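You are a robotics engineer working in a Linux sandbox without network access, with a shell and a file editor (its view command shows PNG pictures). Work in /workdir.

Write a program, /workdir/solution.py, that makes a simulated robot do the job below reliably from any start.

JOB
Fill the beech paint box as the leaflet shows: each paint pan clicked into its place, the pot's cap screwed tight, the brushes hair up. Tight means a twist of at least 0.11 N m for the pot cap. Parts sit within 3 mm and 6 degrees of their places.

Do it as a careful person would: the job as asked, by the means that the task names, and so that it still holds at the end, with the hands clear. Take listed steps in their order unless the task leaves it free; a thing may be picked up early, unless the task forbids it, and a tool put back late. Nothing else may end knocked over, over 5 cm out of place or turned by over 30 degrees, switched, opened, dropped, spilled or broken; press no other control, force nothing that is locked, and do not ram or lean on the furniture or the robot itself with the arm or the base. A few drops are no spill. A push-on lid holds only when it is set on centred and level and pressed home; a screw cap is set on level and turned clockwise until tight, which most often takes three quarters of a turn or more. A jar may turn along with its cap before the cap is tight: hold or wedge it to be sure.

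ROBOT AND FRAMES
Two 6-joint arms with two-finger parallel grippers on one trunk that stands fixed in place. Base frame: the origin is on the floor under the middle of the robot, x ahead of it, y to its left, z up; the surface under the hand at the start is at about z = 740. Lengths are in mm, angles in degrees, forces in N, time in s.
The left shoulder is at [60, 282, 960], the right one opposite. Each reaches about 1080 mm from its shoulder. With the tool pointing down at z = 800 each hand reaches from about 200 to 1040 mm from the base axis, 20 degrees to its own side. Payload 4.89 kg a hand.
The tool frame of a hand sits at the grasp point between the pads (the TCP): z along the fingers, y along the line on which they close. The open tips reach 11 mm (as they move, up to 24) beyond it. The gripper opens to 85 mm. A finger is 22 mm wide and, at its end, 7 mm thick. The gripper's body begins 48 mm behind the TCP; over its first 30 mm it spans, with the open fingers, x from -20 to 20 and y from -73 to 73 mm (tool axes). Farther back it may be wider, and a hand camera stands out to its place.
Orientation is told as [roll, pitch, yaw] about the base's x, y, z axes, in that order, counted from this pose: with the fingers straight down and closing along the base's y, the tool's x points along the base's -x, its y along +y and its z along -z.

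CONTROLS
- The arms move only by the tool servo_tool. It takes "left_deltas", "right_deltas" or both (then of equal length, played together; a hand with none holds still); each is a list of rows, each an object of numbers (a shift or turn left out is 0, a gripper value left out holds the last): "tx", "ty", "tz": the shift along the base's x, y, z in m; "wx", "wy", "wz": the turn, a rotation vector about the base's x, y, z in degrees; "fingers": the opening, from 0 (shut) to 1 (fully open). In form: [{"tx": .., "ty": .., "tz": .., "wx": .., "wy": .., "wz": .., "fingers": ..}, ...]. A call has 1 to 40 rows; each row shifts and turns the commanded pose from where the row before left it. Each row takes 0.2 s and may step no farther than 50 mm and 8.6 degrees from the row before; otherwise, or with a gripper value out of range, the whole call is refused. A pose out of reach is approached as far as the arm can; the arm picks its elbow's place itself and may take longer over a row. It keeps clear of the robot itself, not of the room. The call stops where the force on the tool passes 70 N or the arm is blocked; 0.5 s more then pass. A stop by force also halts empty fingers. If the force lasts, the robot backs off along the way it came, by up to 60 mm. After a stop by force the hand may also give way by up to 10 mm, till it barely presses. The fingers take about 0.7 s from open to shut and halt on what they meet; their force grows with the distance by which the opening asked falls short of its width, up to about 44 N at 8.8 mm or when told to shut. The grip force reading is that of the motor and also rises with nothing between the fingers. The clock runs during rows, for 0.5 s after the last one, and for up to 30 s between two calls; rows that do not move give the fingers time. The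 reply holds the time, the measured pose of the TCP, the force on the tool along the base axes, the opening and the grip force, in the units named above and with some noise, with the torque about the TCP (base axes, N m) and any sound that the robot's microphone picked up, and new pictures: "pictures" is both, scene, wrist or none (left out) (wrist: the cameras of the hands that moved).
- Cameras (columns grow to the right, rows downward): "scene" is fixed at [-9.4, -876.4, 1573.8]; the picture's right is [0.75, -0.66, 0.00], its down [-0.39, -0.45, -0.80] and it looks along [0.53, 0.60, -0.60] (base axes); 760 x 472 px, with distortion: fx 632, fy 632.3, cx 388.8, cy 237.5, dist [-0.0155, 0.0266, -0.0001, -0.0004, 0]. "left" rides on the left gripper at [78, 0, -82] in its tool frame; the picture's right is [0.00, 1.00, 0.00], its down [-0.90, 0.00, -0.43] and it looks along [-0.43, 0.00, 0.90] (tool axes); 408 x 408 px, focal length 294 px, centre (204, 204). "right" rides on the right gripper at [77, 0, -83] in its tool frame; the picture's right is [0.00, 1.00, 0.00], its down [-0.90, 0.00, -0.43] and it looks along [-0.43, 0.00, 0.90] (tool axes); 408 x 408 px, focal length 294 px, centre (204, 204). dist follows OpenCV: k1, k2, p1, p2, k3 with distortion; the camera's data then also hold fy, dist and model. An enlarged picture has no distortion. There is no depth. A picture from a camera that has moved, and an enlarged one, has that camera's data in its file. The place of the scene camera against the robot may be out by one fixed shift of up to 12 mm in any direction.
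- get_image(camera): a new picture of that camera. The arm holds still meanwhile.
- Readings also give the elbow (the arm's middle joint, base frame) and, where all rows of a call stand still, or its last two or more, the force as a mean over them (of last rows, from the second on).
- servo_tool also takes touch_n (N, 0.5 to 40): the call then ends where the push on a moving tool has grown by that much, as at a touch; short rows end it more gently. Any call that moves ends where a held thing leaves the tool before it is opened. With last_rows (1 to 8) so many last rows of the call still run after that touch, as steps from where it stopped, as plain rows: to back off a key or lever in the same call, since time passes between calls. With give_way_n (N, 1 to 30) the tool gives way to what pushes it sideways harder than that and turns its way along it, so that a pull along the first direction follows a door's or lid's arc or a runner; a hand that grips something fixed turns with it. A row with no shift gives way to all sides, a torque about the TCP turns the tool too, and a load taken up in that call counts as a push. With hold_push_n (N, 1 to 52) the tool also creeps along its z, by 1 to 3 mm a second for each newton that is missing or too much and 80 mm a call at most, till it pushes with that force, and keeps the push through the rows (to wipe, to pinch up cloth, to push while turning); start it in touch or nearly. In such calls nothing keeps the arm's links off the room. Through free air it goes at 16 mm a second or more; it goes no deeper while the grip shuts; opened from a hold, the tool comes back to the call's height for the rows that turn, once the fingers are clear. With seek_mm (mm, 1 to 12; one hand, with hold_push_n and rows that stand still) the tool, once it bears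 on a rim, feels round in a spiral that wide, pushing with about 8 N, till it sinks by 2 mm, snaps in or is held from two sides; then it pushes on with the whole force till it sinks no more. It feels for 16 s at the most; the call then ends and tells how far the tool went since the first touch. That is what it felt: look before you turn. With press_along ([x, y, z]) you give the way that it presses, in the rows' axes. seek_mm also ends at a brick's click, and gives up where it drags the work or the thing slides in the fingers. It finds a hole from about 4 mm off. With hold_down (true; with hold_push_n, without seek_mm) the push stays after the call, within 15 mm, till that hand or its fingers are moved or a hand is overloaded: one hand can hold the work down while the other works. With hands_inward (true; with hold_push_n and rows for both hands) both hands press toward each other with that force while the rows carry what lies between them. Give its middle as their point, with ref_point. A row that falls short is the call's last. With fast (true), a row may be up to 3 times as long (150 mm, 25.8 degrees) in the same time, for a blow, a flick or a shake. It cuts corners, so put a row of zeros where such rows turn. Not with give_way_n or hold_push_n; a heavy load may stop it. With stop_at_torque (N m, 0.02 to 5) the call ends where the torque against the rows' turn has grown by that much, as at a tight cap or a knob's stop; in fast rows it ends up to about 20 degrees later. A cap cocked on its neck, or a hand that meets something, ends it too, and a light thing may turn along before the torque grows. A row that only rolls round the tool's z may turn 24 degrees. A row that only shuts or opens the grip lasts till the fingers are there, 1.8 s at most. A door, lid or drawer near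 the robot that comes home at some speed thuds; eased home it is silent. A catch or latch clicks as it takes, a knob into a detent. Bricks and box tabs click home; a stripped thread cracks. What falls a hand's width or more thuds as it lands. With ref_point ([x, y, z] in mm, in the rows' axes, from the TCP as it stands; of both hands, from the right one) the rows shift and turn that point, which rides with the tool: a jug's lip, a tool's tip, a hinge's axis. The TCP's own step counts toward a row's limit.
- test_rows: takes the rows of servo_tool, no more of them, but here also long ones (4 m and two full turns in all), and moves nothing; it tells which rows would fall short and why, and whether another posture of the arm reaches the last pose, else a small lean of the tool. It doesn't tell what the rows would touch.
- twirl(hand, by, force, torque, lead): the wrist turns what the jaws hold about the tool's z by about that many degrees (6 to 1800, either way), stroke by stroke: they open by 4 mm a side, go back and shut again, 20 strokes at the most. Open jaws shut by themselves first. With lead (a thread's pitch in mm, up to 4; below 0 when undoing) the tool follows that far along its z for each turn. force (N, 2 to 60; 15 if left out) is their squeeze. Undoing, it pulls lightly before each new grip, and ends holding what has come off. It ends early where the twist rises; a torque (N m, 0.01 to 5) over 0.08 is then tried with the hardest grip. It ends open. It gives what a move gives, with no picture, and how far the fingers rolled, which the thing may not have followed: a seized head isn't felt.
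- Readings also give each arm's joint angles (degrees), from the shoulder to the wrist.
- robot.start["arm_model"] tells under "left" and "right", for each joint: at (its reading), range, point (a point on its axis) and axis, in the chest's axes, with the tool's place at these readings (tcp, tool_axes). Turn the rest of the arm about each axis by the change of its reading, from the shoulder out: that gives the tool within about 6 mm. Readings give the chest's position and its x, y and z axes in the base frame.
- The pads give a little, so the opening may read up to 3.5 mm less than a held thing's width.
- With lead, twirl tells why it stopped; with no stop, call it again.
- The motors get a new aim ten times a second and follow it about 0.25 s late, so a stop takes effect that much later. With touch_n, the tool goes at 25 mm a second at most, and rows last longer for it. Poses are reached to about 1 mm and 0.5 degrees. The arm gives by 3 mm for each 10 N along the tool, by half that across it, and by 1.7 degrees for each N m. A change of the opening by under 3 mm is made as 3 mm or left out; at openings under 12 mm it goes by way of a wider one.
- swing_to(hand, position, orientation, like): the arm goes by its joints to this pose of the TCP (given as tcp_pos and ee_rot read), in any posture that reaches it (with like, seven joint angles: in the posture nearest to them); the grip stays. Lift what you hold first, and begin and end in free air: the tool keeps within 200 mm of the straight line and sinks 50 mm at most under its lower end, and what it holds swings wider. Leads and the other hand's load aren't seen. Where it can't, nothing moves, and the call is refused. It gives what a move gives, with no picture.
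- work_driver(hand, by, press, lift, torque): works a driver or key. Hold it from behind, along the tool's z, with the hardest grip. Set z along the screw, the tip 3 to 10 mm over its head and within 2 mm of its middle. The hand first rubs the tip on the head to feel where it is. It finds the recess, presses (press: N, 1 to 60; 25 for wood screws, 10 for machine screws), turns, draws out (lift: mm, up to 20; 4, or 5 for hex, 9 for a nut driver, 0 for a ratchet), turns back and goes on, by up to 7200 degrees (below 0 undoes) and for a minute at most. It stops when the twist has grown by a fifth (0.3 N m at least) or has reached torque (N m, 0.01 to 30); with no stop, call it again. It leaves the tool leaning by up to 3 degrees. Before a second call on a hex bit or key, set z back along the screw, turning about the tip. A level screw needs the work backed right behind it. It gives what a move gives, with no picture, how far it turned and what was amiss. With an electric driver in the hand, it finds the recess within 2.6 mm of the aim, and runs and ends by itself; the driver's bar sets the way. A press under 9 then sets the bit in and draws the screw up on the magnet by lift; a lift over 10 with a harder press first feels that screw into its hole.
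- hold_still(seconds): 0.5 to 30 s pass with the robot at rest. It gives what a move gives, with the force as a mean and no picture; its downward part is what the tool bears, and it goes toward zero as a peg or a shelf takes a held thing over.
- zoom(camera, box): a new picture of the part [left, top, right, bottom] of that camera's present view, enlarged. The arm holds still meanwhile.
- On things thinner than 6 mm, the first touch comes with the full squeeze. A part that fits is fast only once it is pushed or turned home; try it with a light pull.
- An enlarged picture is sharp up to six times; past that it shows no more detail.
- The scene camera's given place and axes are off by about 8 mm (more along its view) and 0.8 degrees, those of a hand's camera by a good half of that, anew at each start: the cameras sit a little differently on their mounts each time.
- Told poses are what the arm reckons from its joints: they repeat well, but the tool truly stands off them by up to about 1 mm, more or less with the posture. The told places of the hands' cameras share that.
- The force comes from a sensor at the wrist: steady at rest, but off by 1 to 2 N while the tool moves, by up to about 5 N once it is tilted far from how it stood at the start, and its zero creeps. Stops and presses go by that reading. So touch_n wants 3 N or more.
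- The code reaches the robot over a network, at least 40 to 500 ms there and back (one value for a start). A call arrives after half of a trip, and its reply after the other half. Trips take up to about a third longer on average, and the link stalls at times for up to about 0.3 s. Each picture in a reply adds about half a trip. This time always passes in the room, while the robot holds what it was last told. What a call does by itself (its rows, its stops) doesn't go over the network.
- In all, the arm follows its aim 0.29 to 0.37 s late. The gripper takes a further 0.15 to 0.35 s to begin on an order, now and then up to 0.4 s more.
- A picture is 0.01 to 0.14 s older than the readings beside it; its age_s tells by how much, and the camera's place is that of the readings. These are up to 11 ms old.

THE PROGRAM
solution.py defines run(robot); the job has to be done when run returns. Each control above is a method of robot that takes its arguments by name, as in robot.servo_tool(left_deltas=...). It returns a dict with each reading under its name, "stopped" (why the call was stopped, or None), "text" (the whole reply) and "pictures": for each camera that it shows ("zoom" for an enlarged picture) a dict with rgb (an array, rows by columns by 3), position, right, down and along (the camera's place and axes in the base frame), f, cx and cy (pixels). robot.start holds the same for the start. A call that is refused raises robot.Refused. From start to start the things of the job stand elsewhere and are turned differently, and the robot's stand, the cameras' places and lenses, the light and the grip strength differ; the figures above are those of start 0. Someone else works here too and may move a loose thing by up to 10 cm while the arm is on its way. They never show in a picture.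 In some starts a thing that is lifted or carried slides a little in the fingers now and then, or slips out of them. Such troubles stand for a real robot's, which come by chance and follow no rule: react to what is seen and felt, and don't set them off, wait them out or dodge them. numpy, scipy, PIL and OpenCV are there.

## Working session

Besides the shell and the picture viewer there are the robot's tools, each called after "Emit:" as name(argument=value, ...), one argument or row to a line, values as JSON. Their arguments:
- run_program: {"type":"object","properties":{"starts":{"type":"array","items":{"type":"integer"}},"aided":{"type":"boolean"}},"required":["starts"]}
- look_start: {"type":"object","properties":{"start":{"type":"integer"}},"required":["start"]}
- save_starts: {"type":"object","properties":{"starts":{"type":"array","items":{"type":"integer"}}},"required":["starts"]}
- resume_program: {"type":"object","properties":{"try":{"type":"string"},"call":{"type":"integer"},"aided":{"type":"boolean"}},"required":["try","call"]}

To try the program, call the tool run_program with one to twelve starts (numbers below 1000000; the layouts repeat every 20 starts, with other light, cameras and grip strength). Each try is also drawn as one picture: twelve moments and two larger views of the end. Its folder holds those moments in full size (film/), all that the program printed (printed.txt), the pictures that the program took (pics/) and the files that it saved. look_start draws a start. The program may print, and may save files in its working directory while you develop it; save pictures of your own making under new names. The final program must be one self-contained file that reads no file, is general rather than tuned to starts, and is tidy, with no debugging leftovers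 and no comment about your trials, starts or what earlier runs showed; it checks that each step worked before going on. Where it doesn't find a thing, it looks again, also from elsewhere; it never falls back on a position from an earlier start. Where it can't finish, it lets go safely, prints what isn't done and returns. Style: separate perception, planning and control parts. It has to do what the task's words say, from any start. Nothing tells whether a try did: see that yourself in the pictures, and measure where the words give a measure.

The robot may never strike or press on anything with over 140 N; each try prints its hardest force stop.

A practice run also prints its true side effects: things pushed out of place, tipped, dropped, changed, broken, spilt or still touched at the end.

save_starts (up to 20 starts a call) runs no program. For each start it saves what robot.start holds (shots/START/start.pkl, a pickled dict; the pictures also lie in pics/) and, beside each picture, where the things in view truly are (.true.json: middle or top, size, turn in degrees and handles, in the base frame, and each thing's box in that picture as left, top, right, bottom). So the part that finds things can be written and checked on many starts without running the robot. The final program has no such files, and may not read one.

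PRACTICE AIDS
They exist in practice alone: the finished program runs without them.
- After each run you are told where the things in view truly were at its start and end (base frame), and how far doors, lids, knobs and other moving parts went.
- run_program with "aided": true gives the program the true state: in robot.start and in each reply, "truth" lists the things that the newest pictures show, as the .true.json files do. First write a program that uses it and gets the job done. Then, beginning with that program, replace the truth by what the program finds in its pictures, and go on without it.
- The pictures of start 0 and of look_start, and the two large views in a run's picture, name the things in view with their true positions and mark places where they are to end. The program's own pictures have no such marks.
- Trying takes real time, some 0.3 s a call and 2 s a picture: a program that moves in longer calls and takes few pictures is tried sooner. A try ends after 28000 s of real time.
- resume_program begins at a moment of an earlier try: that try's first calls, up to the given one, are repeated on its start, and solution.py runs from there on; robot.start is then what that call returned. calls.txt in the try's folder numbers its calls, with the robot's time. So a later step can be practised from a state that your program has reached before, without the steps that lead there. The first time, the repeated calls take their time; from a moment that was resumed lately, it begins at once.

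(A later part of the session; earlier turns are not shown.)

View /workdir/viz/starts0.png

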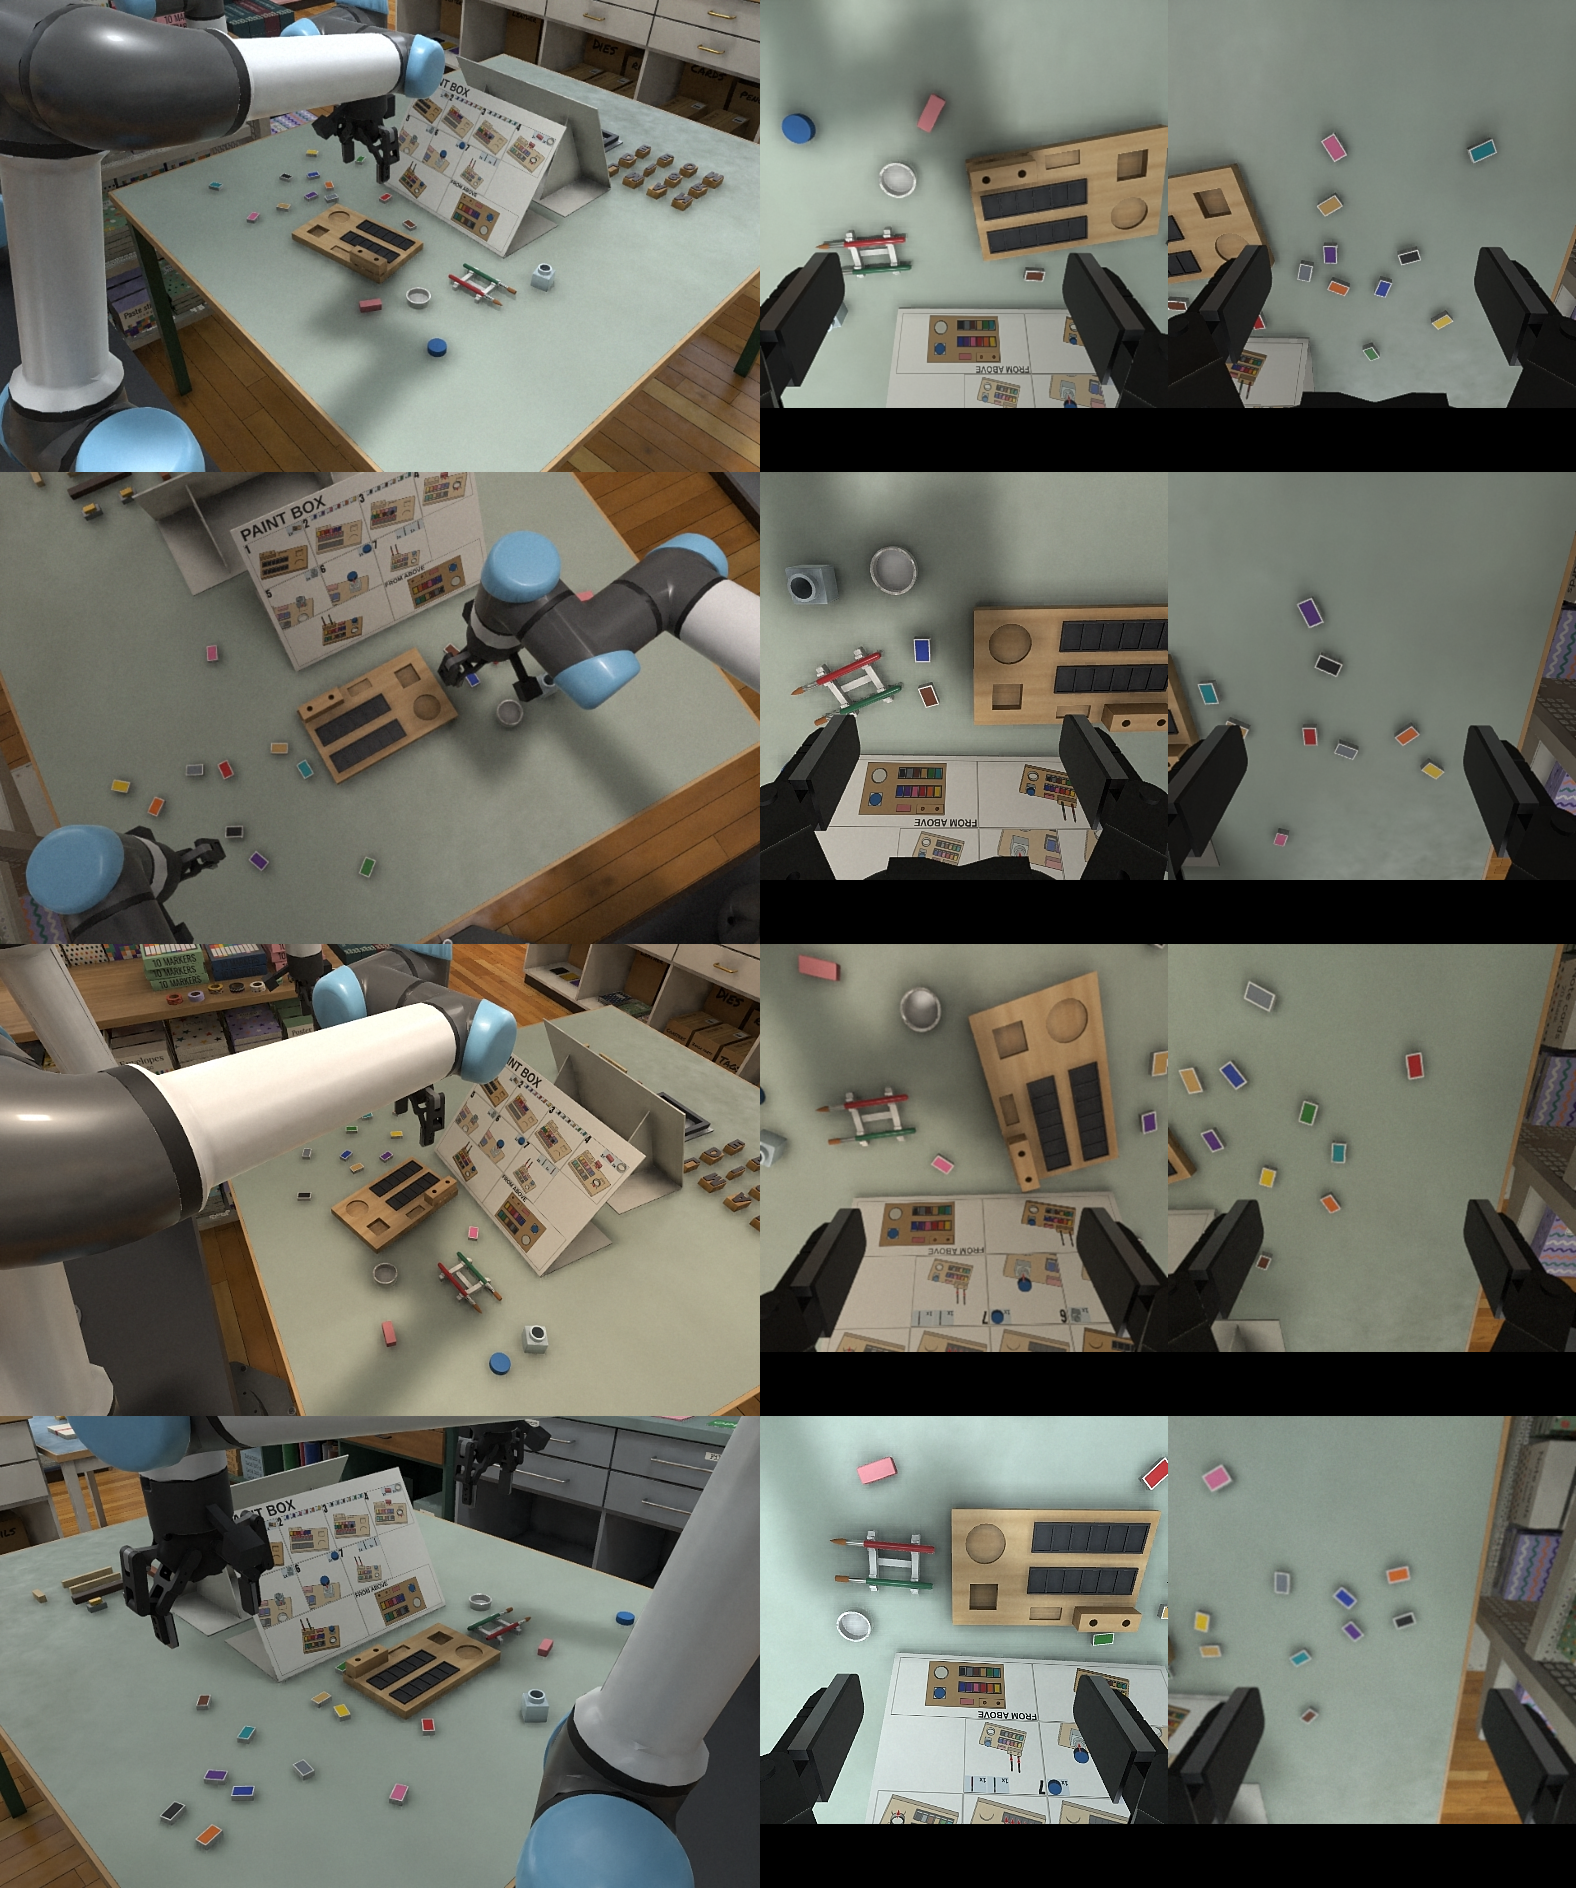

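View /workdir/viz/starts4.png

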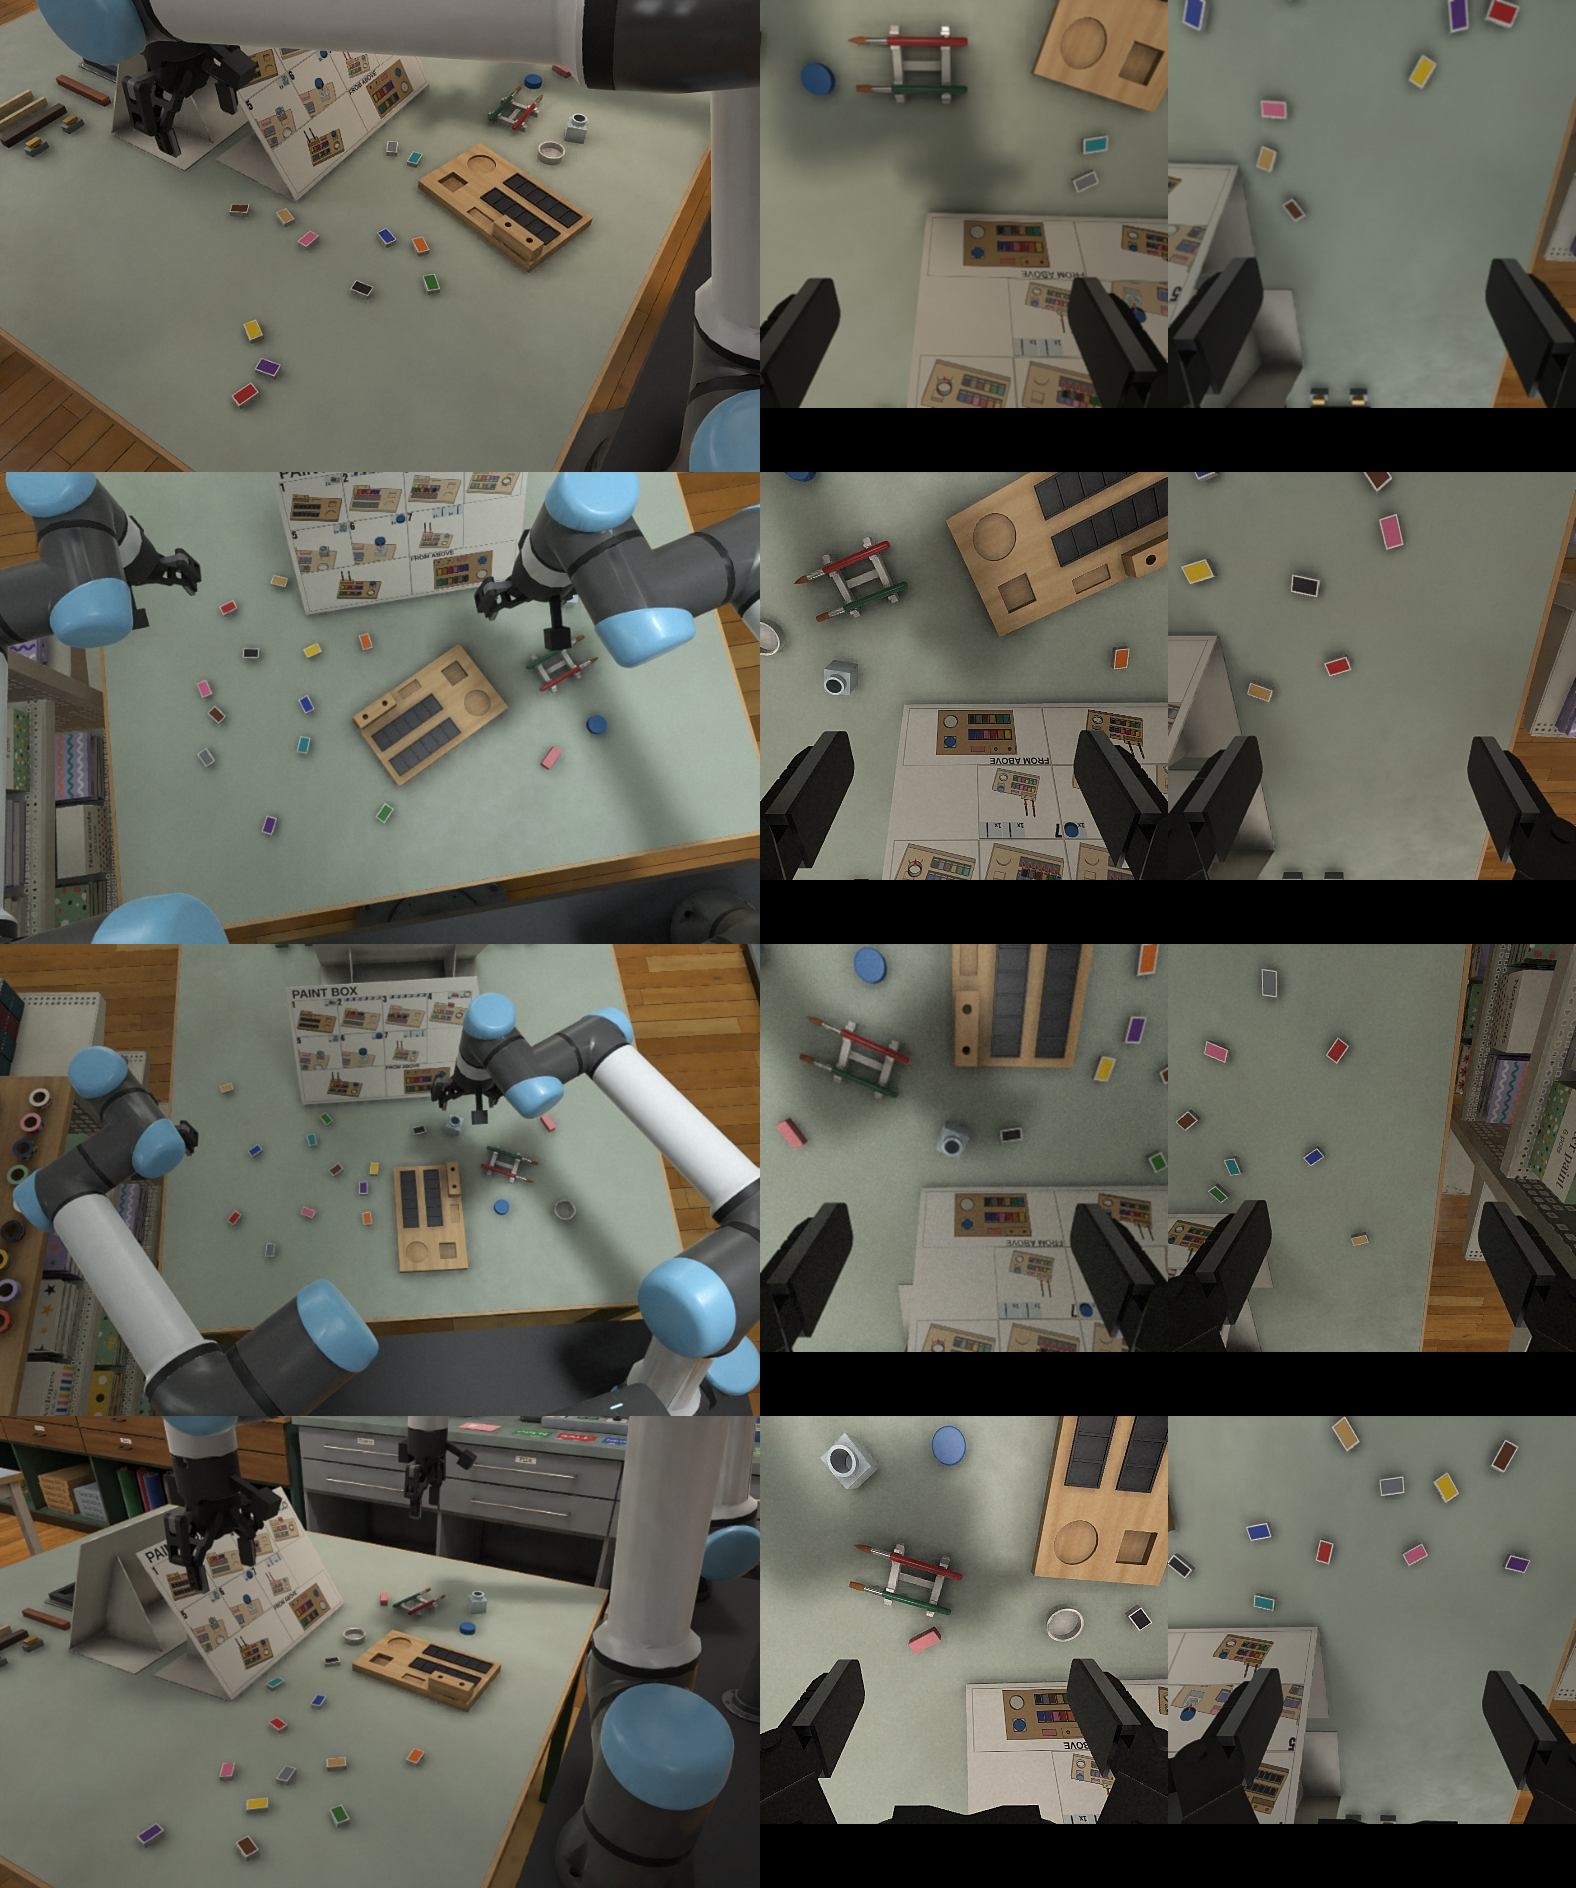

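View /workdir/viz/starts8.png

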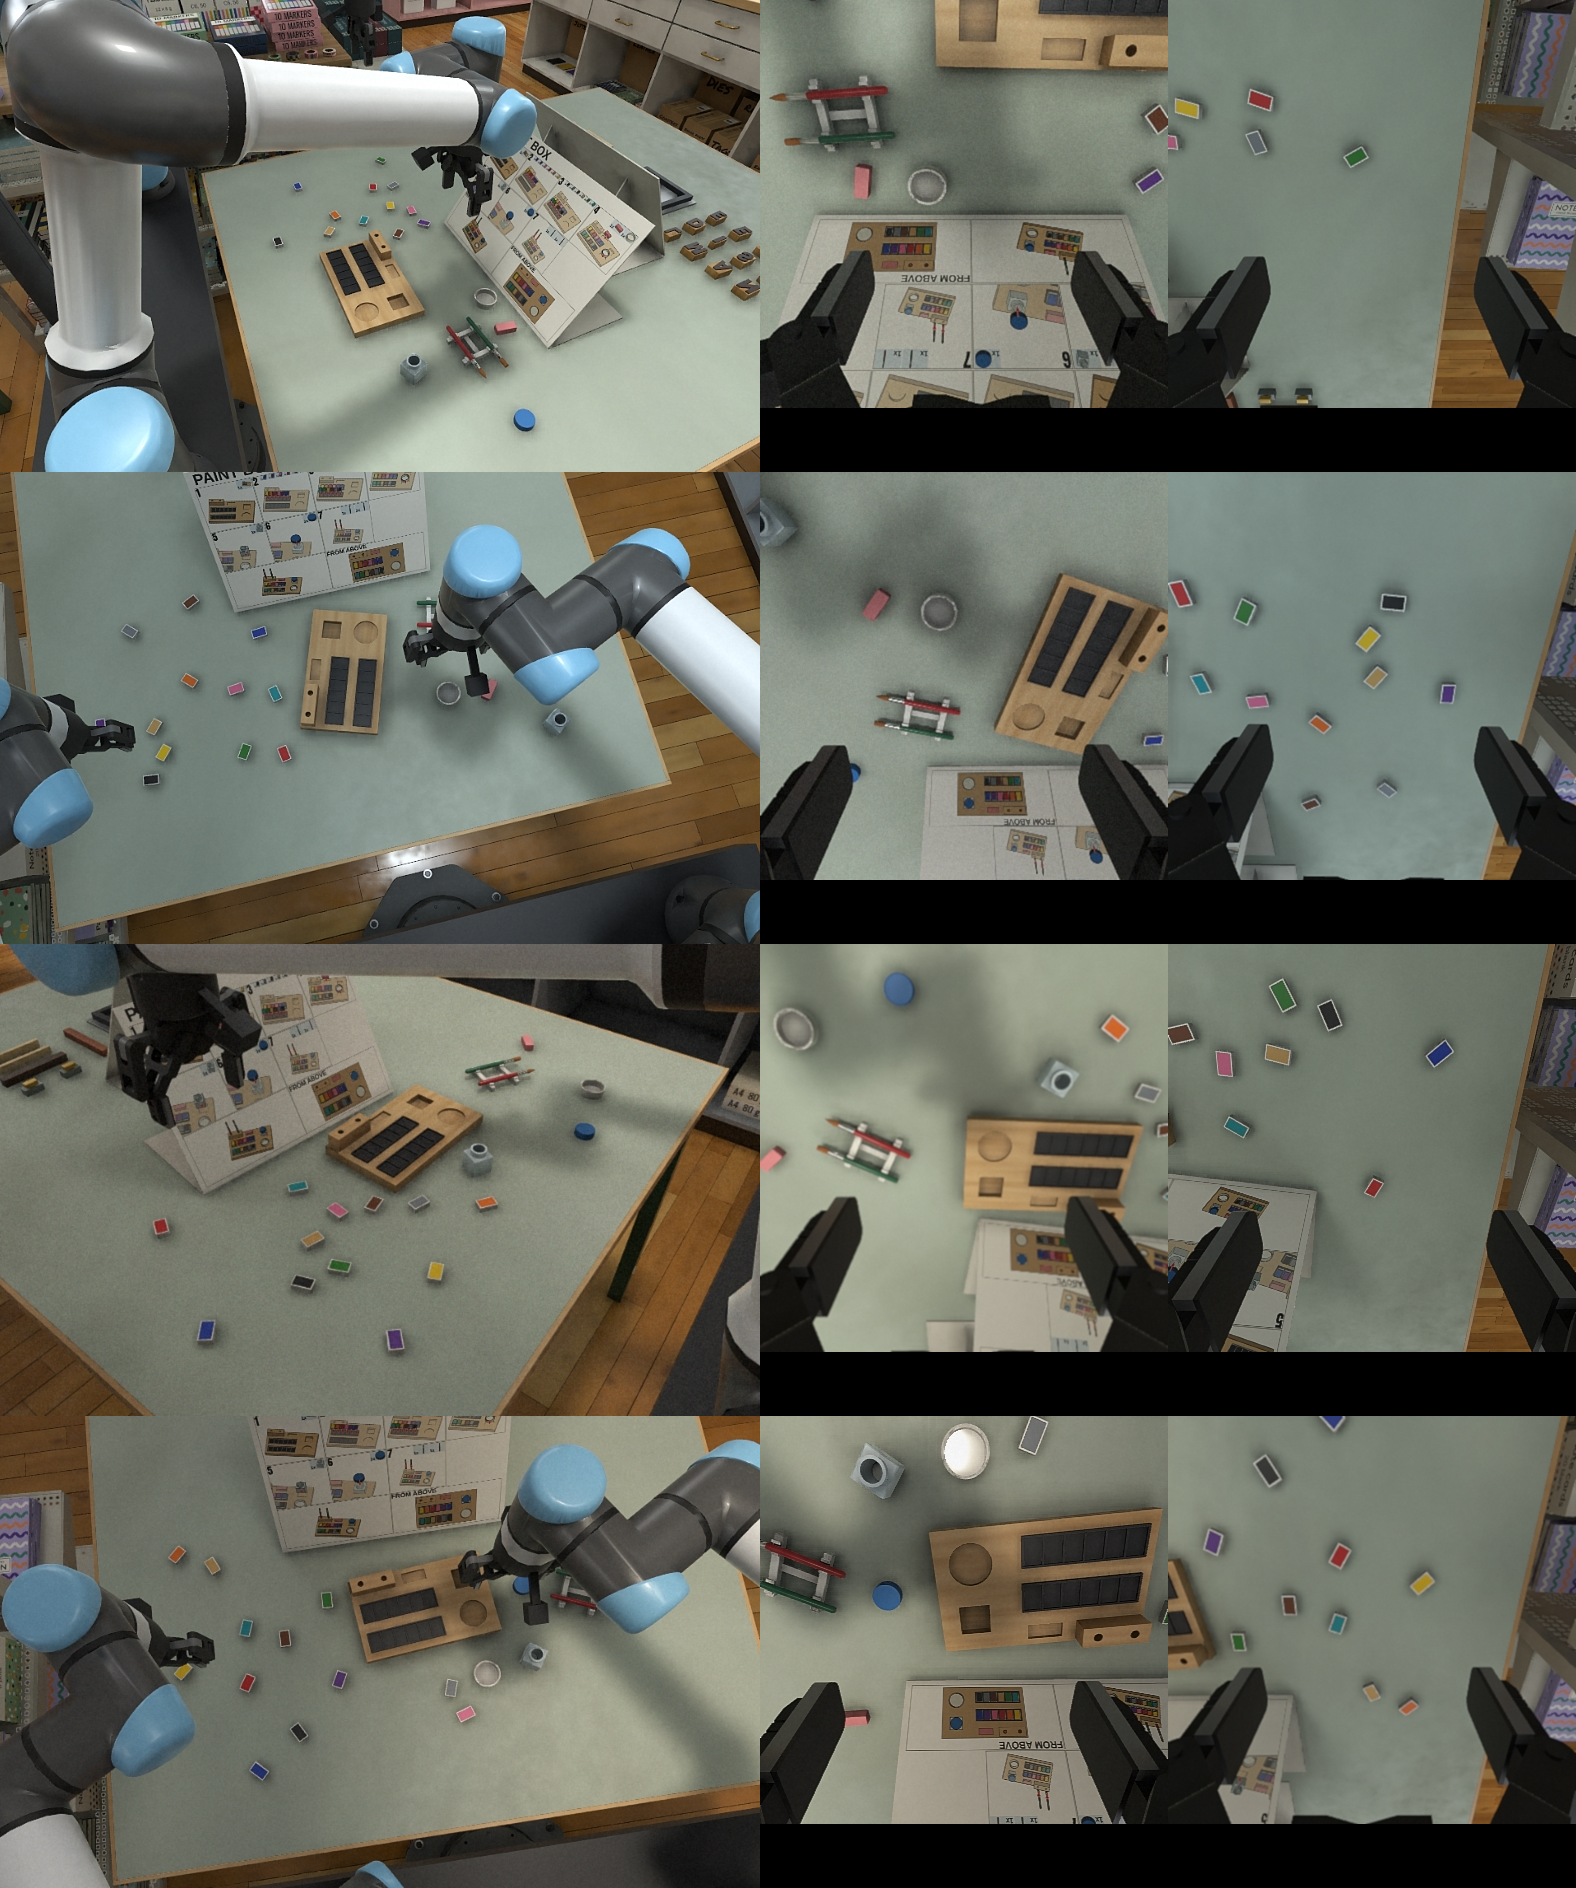

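```bash
cd /workdir; grep -E "beech|---|pot|cap" viz/truths.txt | paste - - - | cut -c1-220; python3 -c "
import pickle,json,numpy as np
for s in range(20):
    st=pickle.load(open(f'shots/{s}/start.pkl','rb'))
    print(s,st['left_tcp_pos'],st['left_ee_rot'],st['right_tcp_pos'],st['right_ee_rot'],st['chest position'],st['pictures']['scene']['position'], st['pictures']['left']['f'],st['pictures']['right']['f'],st['pictures']['left']['rgb'].shape)
P={}
for s in range(20):
    d={}
    for c in ['scene','left','right']:
        for t in json.load(open(f'shots/{s}/pics/000_{c}.true.json'))['things']:
            d[t['name']]=t
    for n,t in d.items(): P.setdefault('pan' if 'pan' in n else n,[]).append(t['centre'])
for n,v in P.items():
    v=np.array(v); print(n,len(v),v.min(0),v.max(0))
"
```

```text
--- 0	   beech paint box [682.0, 7.0, 763.0] [250.0, 153.0, 46.0] 101.0 0 	   square water pot [884.0, -345.0, 762.0] [36.0, 36.0, 44.0] 105.0 0 
--- 1	   beech paint box [682.0, -60.0, 763.0] [250.0, 153.0, 46.0] -89.0 0 	   square water pot [582.0, -357.0, 762.0] [36.0, 36.0, 44.0] 91.0 0 
--- 2	   beech paint box [583.0, 57.0, 763.0] [250.0, 153.0, 46.0] -162.0 0 	   square water pot [661.0, -347.0, 762.0] [36.0, 36.0, 44.0] 152.0 0 
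--- 3	   beech paint box [587.0, 30.0, 763.0] [250.0, 153.0, 46.0] -90.0 0 	   square water pot [372.0, -1.0, 762.0] [36.0, 36.0, 44.0] -134.0 0 
--- 4	   beech paint box [458.0, 16.0, 763.0] [250.0, 153.0, 46.0] -16.0 0 	   square water pot [425.0, -226.0, 762.0] [36.0, 36.0, 44.0] 17.0 0 
--- 5	   beech paint box [517.0, -25.0, 763.0] [250.0, 153.0, 46.0] -64.0 0 	   square water pot [700.0, -326.0, 762.0] [36.0, 36.0, 44.0] 79.0 0 
--- 6	   beech paint box [429.0, 57.0, 763.0] [250.0, 153.0, 46.0] 179.0 0 	   square water pot [656.0, -21.0, 762.0] [36.0, 36.0, 44.0] -23.0 0 
--- 7	   beech paint box [464.0, 70.0, 763.0] [250.0, 153.0, 46.0] -5.0 0 	   square water pot [462.0, -216.0, 762.0] [36.0, 36.0, 44.0] 37.0 0 
--- 8	   beech paint box [487.0, -84.0, 763.0] [250.0, 153.0, 46.0] -91.0 0 	   square water pot [481.0, -325.0, 762.0] [36.0, 36.0, 44.0] 21.0 0 
--- 9	   beech paint box [668.0, 106.0, 763.0] [250.0, 153.0, 46.0] -18.0 0 	   square water pot [469.0, -278.0, 762.0] [36.0, 36.0, 44.0] 125.0 0 
--- 10	   beech paint box [688.0, -22.0, 763.0] [250.0, 153.0, 46.0] -93.0 0 	   square water pot [548.0, -26.0, 762.0] [36.0, 36.0, 44.0] -118.0 0 
--- 11	   beech paint box [603.0, 132.0, 763.0] [250.0, 153.0, 46.0] -84.0 0 	   square water pot [480.0, -47.0, 762.0] [36.0, 36.0, 44.0] 147.0 0 
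--- 12	   beech paint box [444.0, 8.0, 763.0] [250.0, 153.0, 46.0] -7.0 0 	   square water pot [434.0, -241.0, 762.0] [36.0, 36.0, 44.0] 65.0 0 
--- 13	   beech paint box [674.0, -70.0, 763.0] [250.0, 153.0, 46.0] -78.0 0 	   square water pot [482.0, -296.0, 762.0] [36.0, 36.0, 44.0] -145.0 0 
--- 14	   beech paint box [714.0, 13.0, 763.0] [250.0, 153.0, 46.0] -92.0 0 	   square water pot [720.0, -421.0, 762.0] [36.0, 36.0, 44.0] -94.0 0 
--- 15	   beech paint box [737.0, -70.0, 763.0] [250.0, 153.0, 46.0] -90.0 0 	   square water pot [628.0, -320.0, 762.0] [36.0, 36.0, 44.0] 1.0 0 
--- 16	   beech paint box [624.0, 149.0, 763.0] [250.0, 153.0, 46.0] -94.0 0 	   square water pot [764.0, -104.0, 762.0] [36.0, 36.0, 44.0] -106.0 0 
--- 17	   beech paint box [408.0, -40.0, 763.0] [250.0, 153.0, 46.0] -82.0 0 	   square water pot [551.0, -202.0, 762.0] [36.0, 36.0, 44.0] -45.0 0 
--- 18	   beech paint box [637.0, 30.0, 763.0] [250.0, 153.0, 46.0] -90.0 0 	   square water pot [551.0, -361.0, 762.0] [36.0, 36.0, 44.0] 13.0 0 
--- 19	   beech paint box [516.0, 160.0, 763.0] [250.0, 153.0, 46.0] -41.0 0 	   square water pot [654.0, -61.0, 762.0] [36.0, 36.0, 44.0] 111.0 0 
0 [545.6, 287.2, 1013.6] [0.0, 0.0, 0.0] [591.5, -138.6, 1036.2] [0.2, 0.0, 0.0] [-0.0, -0.1, 960.1] [  -9.4 -876.4 1573.8] 294.3 294.3 (408, 408, 3)
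1 [543.2, 304.3, 1000.2] [0.0, 0.0, 0.0] [607.9, -201.0, 993.5] [0.0, -0.1, 0.1] [-0.2, -0.1, 960.0] [ 382.2   66.7 1830.8] 294.3 294.3 (408, 408, 3)
2 [538.9, 420.7, 1030.3] [0.0, 0.0, 0.0] [557.6, -56.9, 1064.0] [0.0, 0.0, 0.0] [-0.0, 0.1, 959.9] [ 275.1 -596.8 1533.6] 294.3 294.3 (408, 408, 3)
3 [478.2, 471.5, 1069.0] [0.1, 0.0, 0.1] [554.9, -78.0, 1048.6] [0.0, 0.0, 0.0] [0.1, -0.0, 960.0] [ -44.5  729.8 1367.9] 294.3 294.3 (408, 408, 3)
4 [701.9, 378.9, 1046.0] [-0.1, -0.1, 0.0] [624.2, -176.1, 1050.0] [0.0, 0.0, 0.0] [-0.2, 0.1, 960.0] [ 200.   746.8 1483.3] 294.3 294.3 (408, 408, 3)
5 [718.4, 362.0, 1008.2] [0.0, 0.0, 0.0] [590.2, -149.6, 1056.2] [0.0, 0.0, 0.0] [-0.0, 0.1, 960.2] [ 331.3   85.8 1798.3] 294.3 294.3 (408, 408, 3)
6 [481.8, 560.0, 1093.3] [0.0, 0.0, 0.0] [560.7, -7.5, 1062.7] [0.0, -0.1, 0.0] [0.0, -0.1, 959.8] [   6.4  178.1 2135.7] 294.3 294.3 (408, 408, 3)
7 [608.8, 415.7, 1069.4] [0.0, 0.0, 0.0] [551.8, -99.4, 1011.4] [0.0, 0.0, 0.0] [-0.0, -0.2, 960.0] [ 121.9  921.7 1369.3] 294.3 294.3 (408, 408, 3)
8 [668.0, 393.1, 1061.8] [0.0, 0.0, 0.0] [637.2, -177.7, 1006.4] [-0.1, 0.0, 0.0] [-0.1, -0.2, 960.0] [ 247.  -757.5 1514.3] 294.3 294.3 (408, 408, 3)
9 [541.2, 494.3, 1027.5] [0.0, 0.0, 0.0] [558.0, -51.7, 1070.0] [0.0, 0.0, 0.0] [0.1, -0.1, 960.1] [ 301.   122.1 1881.7] 294.3 294.3 (408, 408, 3)
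10 [672.7, 379.8, 1049.8] [0.0, 0.0, 0.0] [540.4, -148.3, 1061.0] [0.0, 0.0, 0.0] [-0.1, -0.1, 959.8] [ 189.5  701.5 1424.6] 294.3 294.3 (408, 408, 3)
11 [496.7, 506.8, 1049.5] [0.0, 0.0, 0.0] [560.1, 34.0, 1015.8] [0.0, 0.0, -0.1] [0.1, 0.1, 960.1] [ 315.1  238.3 1823.1] 294.3 294.3 (408, 408, 3)
12 [485.0, 436.5, 1023.2] [0.0, 0.0, 0.1] [557.0, -58.7, 1028.0] [0.0, 0.1, 0.1] [-0.1, -0.0, 960.0] [   8.9 -576.9 1410.9] 294.3 294.3 (408, 408, 3)
13 [668.1, 259.9, 1026.1] [0.0, 0.0, 0.0] [520.8, -207.0, 1057.4] [0.0, -0.1, 0.0] [-0.0, -0.2, 960.0] [ 164.  -716.6 1487.7] 294.3 294.3 (408, 408, 3)
14 [547.4, 424.0, 1008.4] [0.0, 0.0, 0.0] [548.7, -114.8, 1015.1] [0.0, 0.0, 0.0] [-0.0, -0.1, 960.0] [ 432.  -750.1 1375.7] 294.3 294.3 (408, 408, 3)
15 [687.1, 311.0, 999.3] [0.0, -0.1, 0.0] [566.6, -316.7, 1054.3] [0.0, 0.0, 0.0] [0.1, -0.1, 960.1] [ 433.4  134.6 1759.7] 294.3 294.3 (408, 408, 3)
16 [569.3, 424.6, 1011.4] [0.0, 0.0, 0.0] [614.5, -47.5, 987.9] [0.0, 0.0, 0.0] [0.1, -0.0, 960.0] [ 148.7  123.3 1786.4] 294.3 294.3 (408, 408, 3)
17 [638.1, 383.9, 1028.4] [0.0, 0.0, 0.0] [557.8, -58.1, 1042.6] [0.0, 0.0, 0.0] [-0.1, 0.1, 960.0] [ 107.7 -844.6 1212.6] 294.3 294.3 (408, 408, 3)
18 [629.1, 401.7, 1056.4] [0.0, 0.0, 0.0] [535.7, -165.4, 990.9] [0.0, 0.0, 0.0] [0.0, 0.4, 959.8] [ 264.9  491.1 1663.4] 294.3 294.3 (408, 408, 3)
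19 [420.4, 510.0, 1029.4] [0.0, 0.0, 0.0] [471.1, 55.6, 1076.7] [0.0, 0.0, 0.0] [0.1, -0.2, 960.1] [ 328.4  658.9 1688.7] 294.3 294.3 (408, 408, 3)
beech paint box 20 [408. -84. 763.] [737. 160. 763.]
red paintbrush 20 [ 524. -369.  756.] [ 797. -117.  756.]
green paintbrush 20 [ 569. -356.  756.] [ 843. -105.  756.]
mixing dish 20 [ 408. -423.  748.] [834.  40. 748.]
square water pot 20 [ 372. -421.  762.] [884.  -1. 762.]
block eraser 20 [ 400. -518.  748.] [817. -27. 748.]
pan 200 [ 321. -247.  745.] [938. 610. 745.]
```

```bash
cd /workdir; mkdir -p dev; cat > dev/base.py <<'EOF'
import numpy as np, cv2, json, pickle, time
from scipy.spatial.transform import Rotation as Rot
R0=np.diag([-1.,1.,-1.])
def rpy2R(r): return Rot.from_euler('xyz',r,degrees=True).as_matrix()@R0
class Arm:
    def __init__(s,robot,side):
        s.r=robot; s.side=side; s.last=robot.start; s.sync()
    def sync(s):
        s.p=np.array(s.last[s.side+'_tcp_pos'],float); s.R=rpy2R(s.last[s.side+'_ee_rot'])
    def go(s,p,rpy=None,f=None,step=45,n=None,**kw):
        p=np.array(p,float); R=s.R if rpy is None else rpy2R(rpy)
        w=Rot.from_matrix(R@s.R.T).as_rotvec(degrees=True); d=p-s.p
        n=n or max(1,int(np.ceil(max(np.linalg.norm(d)/step,np.linalg.norm(w)/8))))
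        row=dict(tx=d[0]/n/1e3,ty=d[1]/n/1e3,tz=d[2]/n/1e3,wx=w[0]/n,wy=w[1]/n,wz=w[2]/n)
        if f is not None: row['fingers']=f
        left=n
        while left>0:
            k=min(left,40); left-=k
            s.last=s.r.servo_tool(**{s.side+'_deltas':[row]*k},**kw)
        s.p=p; s.R=R
        if s.last['stopped']: print('STOP',s.last['stopped']); s.sync()
        return s.last
EOF
cat dev/base.py > solution.py; cat >> solution.py <<'EOF'
def run(robot):
    print([m for m in dir(robot) if not m.startswith('_')])
    print(json.dumps(robot.start.get('truth')))
    R=Arm(robot,'right'); L=Arm(robot,'left')
    L.go([450,450,1050])
    t=time.time()
    r=R.go([700,-60,1050],[0,-30,0],pictures='wrist')
    print(r['text'], time.time()-t)
    print({k:v for k,v in r.items() if k not in('text','pictures')})
    for box in ([0,0,408,408],[50,50,204,204],[204,50,358,204],[50,170,204,324],[204,170,358,324]):
        t=time.time()
        z=robot.zoom(camera='right',box=box)
        print(z['text'],{k:(v if k!='rgb' else v.shape) for k,v in z['pictures']['zoom'].items()},time.time()-t)
    r=R.go([700,0,900],[0,25,0],pictures='wrist')
    print(r['text'])
    z=robot.zoom(camera='right',box=[0,0,408,408])
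EOF
```

```text
(no output)
```

Emit:
run_program(
  starts=[0],
  aided=true,
)

```text
start 0: the program ran to its end; ended at 10 s after 9 calls; force stops 0; side effects: none; picture: runs/002_start0/film.png
truly, at the start (base frame, mm): beech paint box middle [682.0, 7.0, 763.0], turned 101.0 degrees; red paintbrush middle [752.0, -280.0, 756.0], turned -176.0 degrees; green paintbrush middle [801.0, -273.0, 756.0], turned 8.0 degrees; mixing dish middle [656.0, -218.0, 748.0], turned -136.0 degrees; square water pot middle [884.0, -345.0, 762.0], turned 105.0 degrees; block eraser middle [572.0, -172.0, 748.0], turned 151.0 degrees; yellow paint pan middle [846.0, 403.0, 745.0], turned 40.0 degrees; orange paint pan middle [778.0, 237.0, 745.0], turned 154.0 degrees; red paint pan middle [849.0, 102.0, 745.0], turned 100.0 degrees; pink paint pan middle [561.0, 240.0, 745.0], turned 120.0 degrees; purple paint pan middle [717.0, 228.0, 745.0], turned -91.0 degrees; blue paint pan middle [778.0, 305.0, 745.0], turned -109.0 degrees; teal paint pan middle [563.0, 421.0, 745.0], turned -152.0 degrees; green paint pan middle [922.0, 288.0, 745.0], turned 117.0 degrees; beige paint pan middle [639.0, 231.0, 745.0], turned 33.0 degrees; brown paint pan middle [816.0, -19.0, 745.0], turned -4.0 degrees
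truly, at the end (base frame, mm): beech paint box middle [682.0, 7.0, 763.0], turned 101.0 degrees; red paintbrush middle [752.0, -280.0, 756.0], turned -176.0 degrees; green paintbrush middle [801.0, -273.0, 756.0], turned 8.0 degrees; mixing dish middle [656.0, -218.0, 748.0], turned -136.0 degrees; square water pot middle [884.0, -345.0, 762.0], turned 105.0 degrees; block eraser middle [572.0, -172.0, 748.0], turned 151.0 degrees; yellow paint pan middle [846.0, 403.0, 745.0], turned 40.0 degrees; orange paint pan middle [778.0, 237.0, 745.0], turned 154.0 degrees; red paint pan middle [849.0, 102.0, 745.0], turned 100.0 degrees; pink paint pan middle [561.0, 240.0, 745.0], turned 120.0 degrees; purple paint pan middle [717.0, 228.0, 745.0], turned -91.0 degrees; blue paint pan middle [778.0, 305.0, 745.0], turned -109.0 degrees; teal paint pan middle [563.0, 421.0, 745.0], turned -152.0 degrees; green paint pan middle [922.0, 288.0, 745.0], turned 117.0 degrees; beige paint pan middle [639.0, 231.0, 745.0], turned 33.0 degrees; brown paint pan middle [816.0, -19.0, 745.0], turned -4.0 degrees
 'brown paint pan', 'centre': [816.0, -19.0, 745.0], 'size': [19.0, 30.0, 10.0], 'yaw': -4.0, 'tilt': 0, 'foot_top_z': [740.0, 750.0]}]}
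1.00 times; it has an f, cx and cy of its own {'position': array([ 591.3,  -61.1, 1082.6]), 'right': array([-6.0e-04,  1.0e+00,  4.5e-03]), 'down': array([ 0.5658, -0.0033,  0.8245]), 'along': array([ 0.8245,  0.003 , -0.5658]), 'f': 294.3, 'cx': 204.0, 'cy': 204.0, 'age_s': 0.039, 'rgb': (408, 408, 3)} 0.7456691265106201
2.65 times; it has an f, cx and cy of its own {'position': array([ 591.2,  -61.1, 1082.7]), 'right': array([-6.0e-04,  1.0e+00,  4.6e-03]), 'down': array([ 0.566 , -0.0034,  0.8244]), 'along': array([ 0.8244,  0.003 , -0.566 ]), 'f': 779.8, 'cx': 408.0, 'cy': 408.0, 'age_s': 0.03, 'rgb': (408, 408, 3)} 0.7942960262298584
2.65 times; it has an f, cx and cy of its own {'position': array([ 591.3,  -61.1, 1082.7]), 'right': array([-6.0e-04,  1.0e+00,  4.5e-03]), 'down': array([ 0.566 , -0.0034,  0.8243]), 'along': array([ 0.8243,  0.003 , -0.566 ]), 'f': 779.8, 'cx': 0.0, 'cy': 408.0, 'age_s': 0.052, 'rgb': (408, 408, 3)} 0.7028982639312744
2.65 times; it has an f, cx and cy of its own {'position': array([ 591.3,  -61.1, 1082.7]), 'right': array([-6.0e-04,  1.0e+00,  4.5e-03]), 'down': array([ 0.566 , -0.0034,  0.8243]), 'along': array([ 0.8243,  0.003 , -0.566 ]), 'f': 779.8, 'cx': 408.0, 'cy': 90.1, 'age_s': 0.033, 'rgb': (408, 408, 3)} 0.9118659496307373
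2.65 times; it has an f, cx and cy of its own {'position': array([ 591.3,  -61.1, 1082.7]), 'right': array([-6.0e-04,  1.0e+00,  4.5e-03]), 'down': array([ 0.566 , -0.0034,  0.8244]), 'along': array([ 0.8244,  0.003 , -0.566 ]), 'f': 779.8, 'cx': 0.0, 'cy': 90.1, 'age_s': 0.051, 'rgb': (408, 408, 3)} 0.7521750926971436
clock: 9.4
left_tcp_pos: [449.8, 450.0, 1049.8]
left_ee_rot: [0.0, 0.0, 0.0]
left_wrist_force: [0.4, -0.2, 0.0]
left_moment: [0.03, 0.06, 0.0]
left_finger_gap: 85.1
left_grip_force: 0.1
left_joint angles: [-24.5, -16.0, 0.0, 117.3, 101.3, 90.0, -24.5]
left_elbow: [-44.0, 365.0, 1367.9]
right_tcp_pos: [700.0, 0.3, 900.2]
right_ee_rot: [-0.3, 25.1, 0.0]
right_wrist_force: [0.5, -0.3, 0.3]
right_moment: [0.07, 0.01, 0.0]
right_finger_gap: 85.1
right_grip_force: 0.1
right_joint angles: [20.5, 58.1, 0.0, 35.6, 69.9, 81.7, 18.7]
right_elbow: [395.1, -286.9, 1185.0]
right joints allow a turn about the tool's z of: [150.0, -190.0]
chest position: [0.1, 0.0, 960.1]
chest axes: [[1.0, 0.0001, -0.0001], [-0.0001, 1.0, -0.0001], [0.0001, 0.0001, 1.0]]
```

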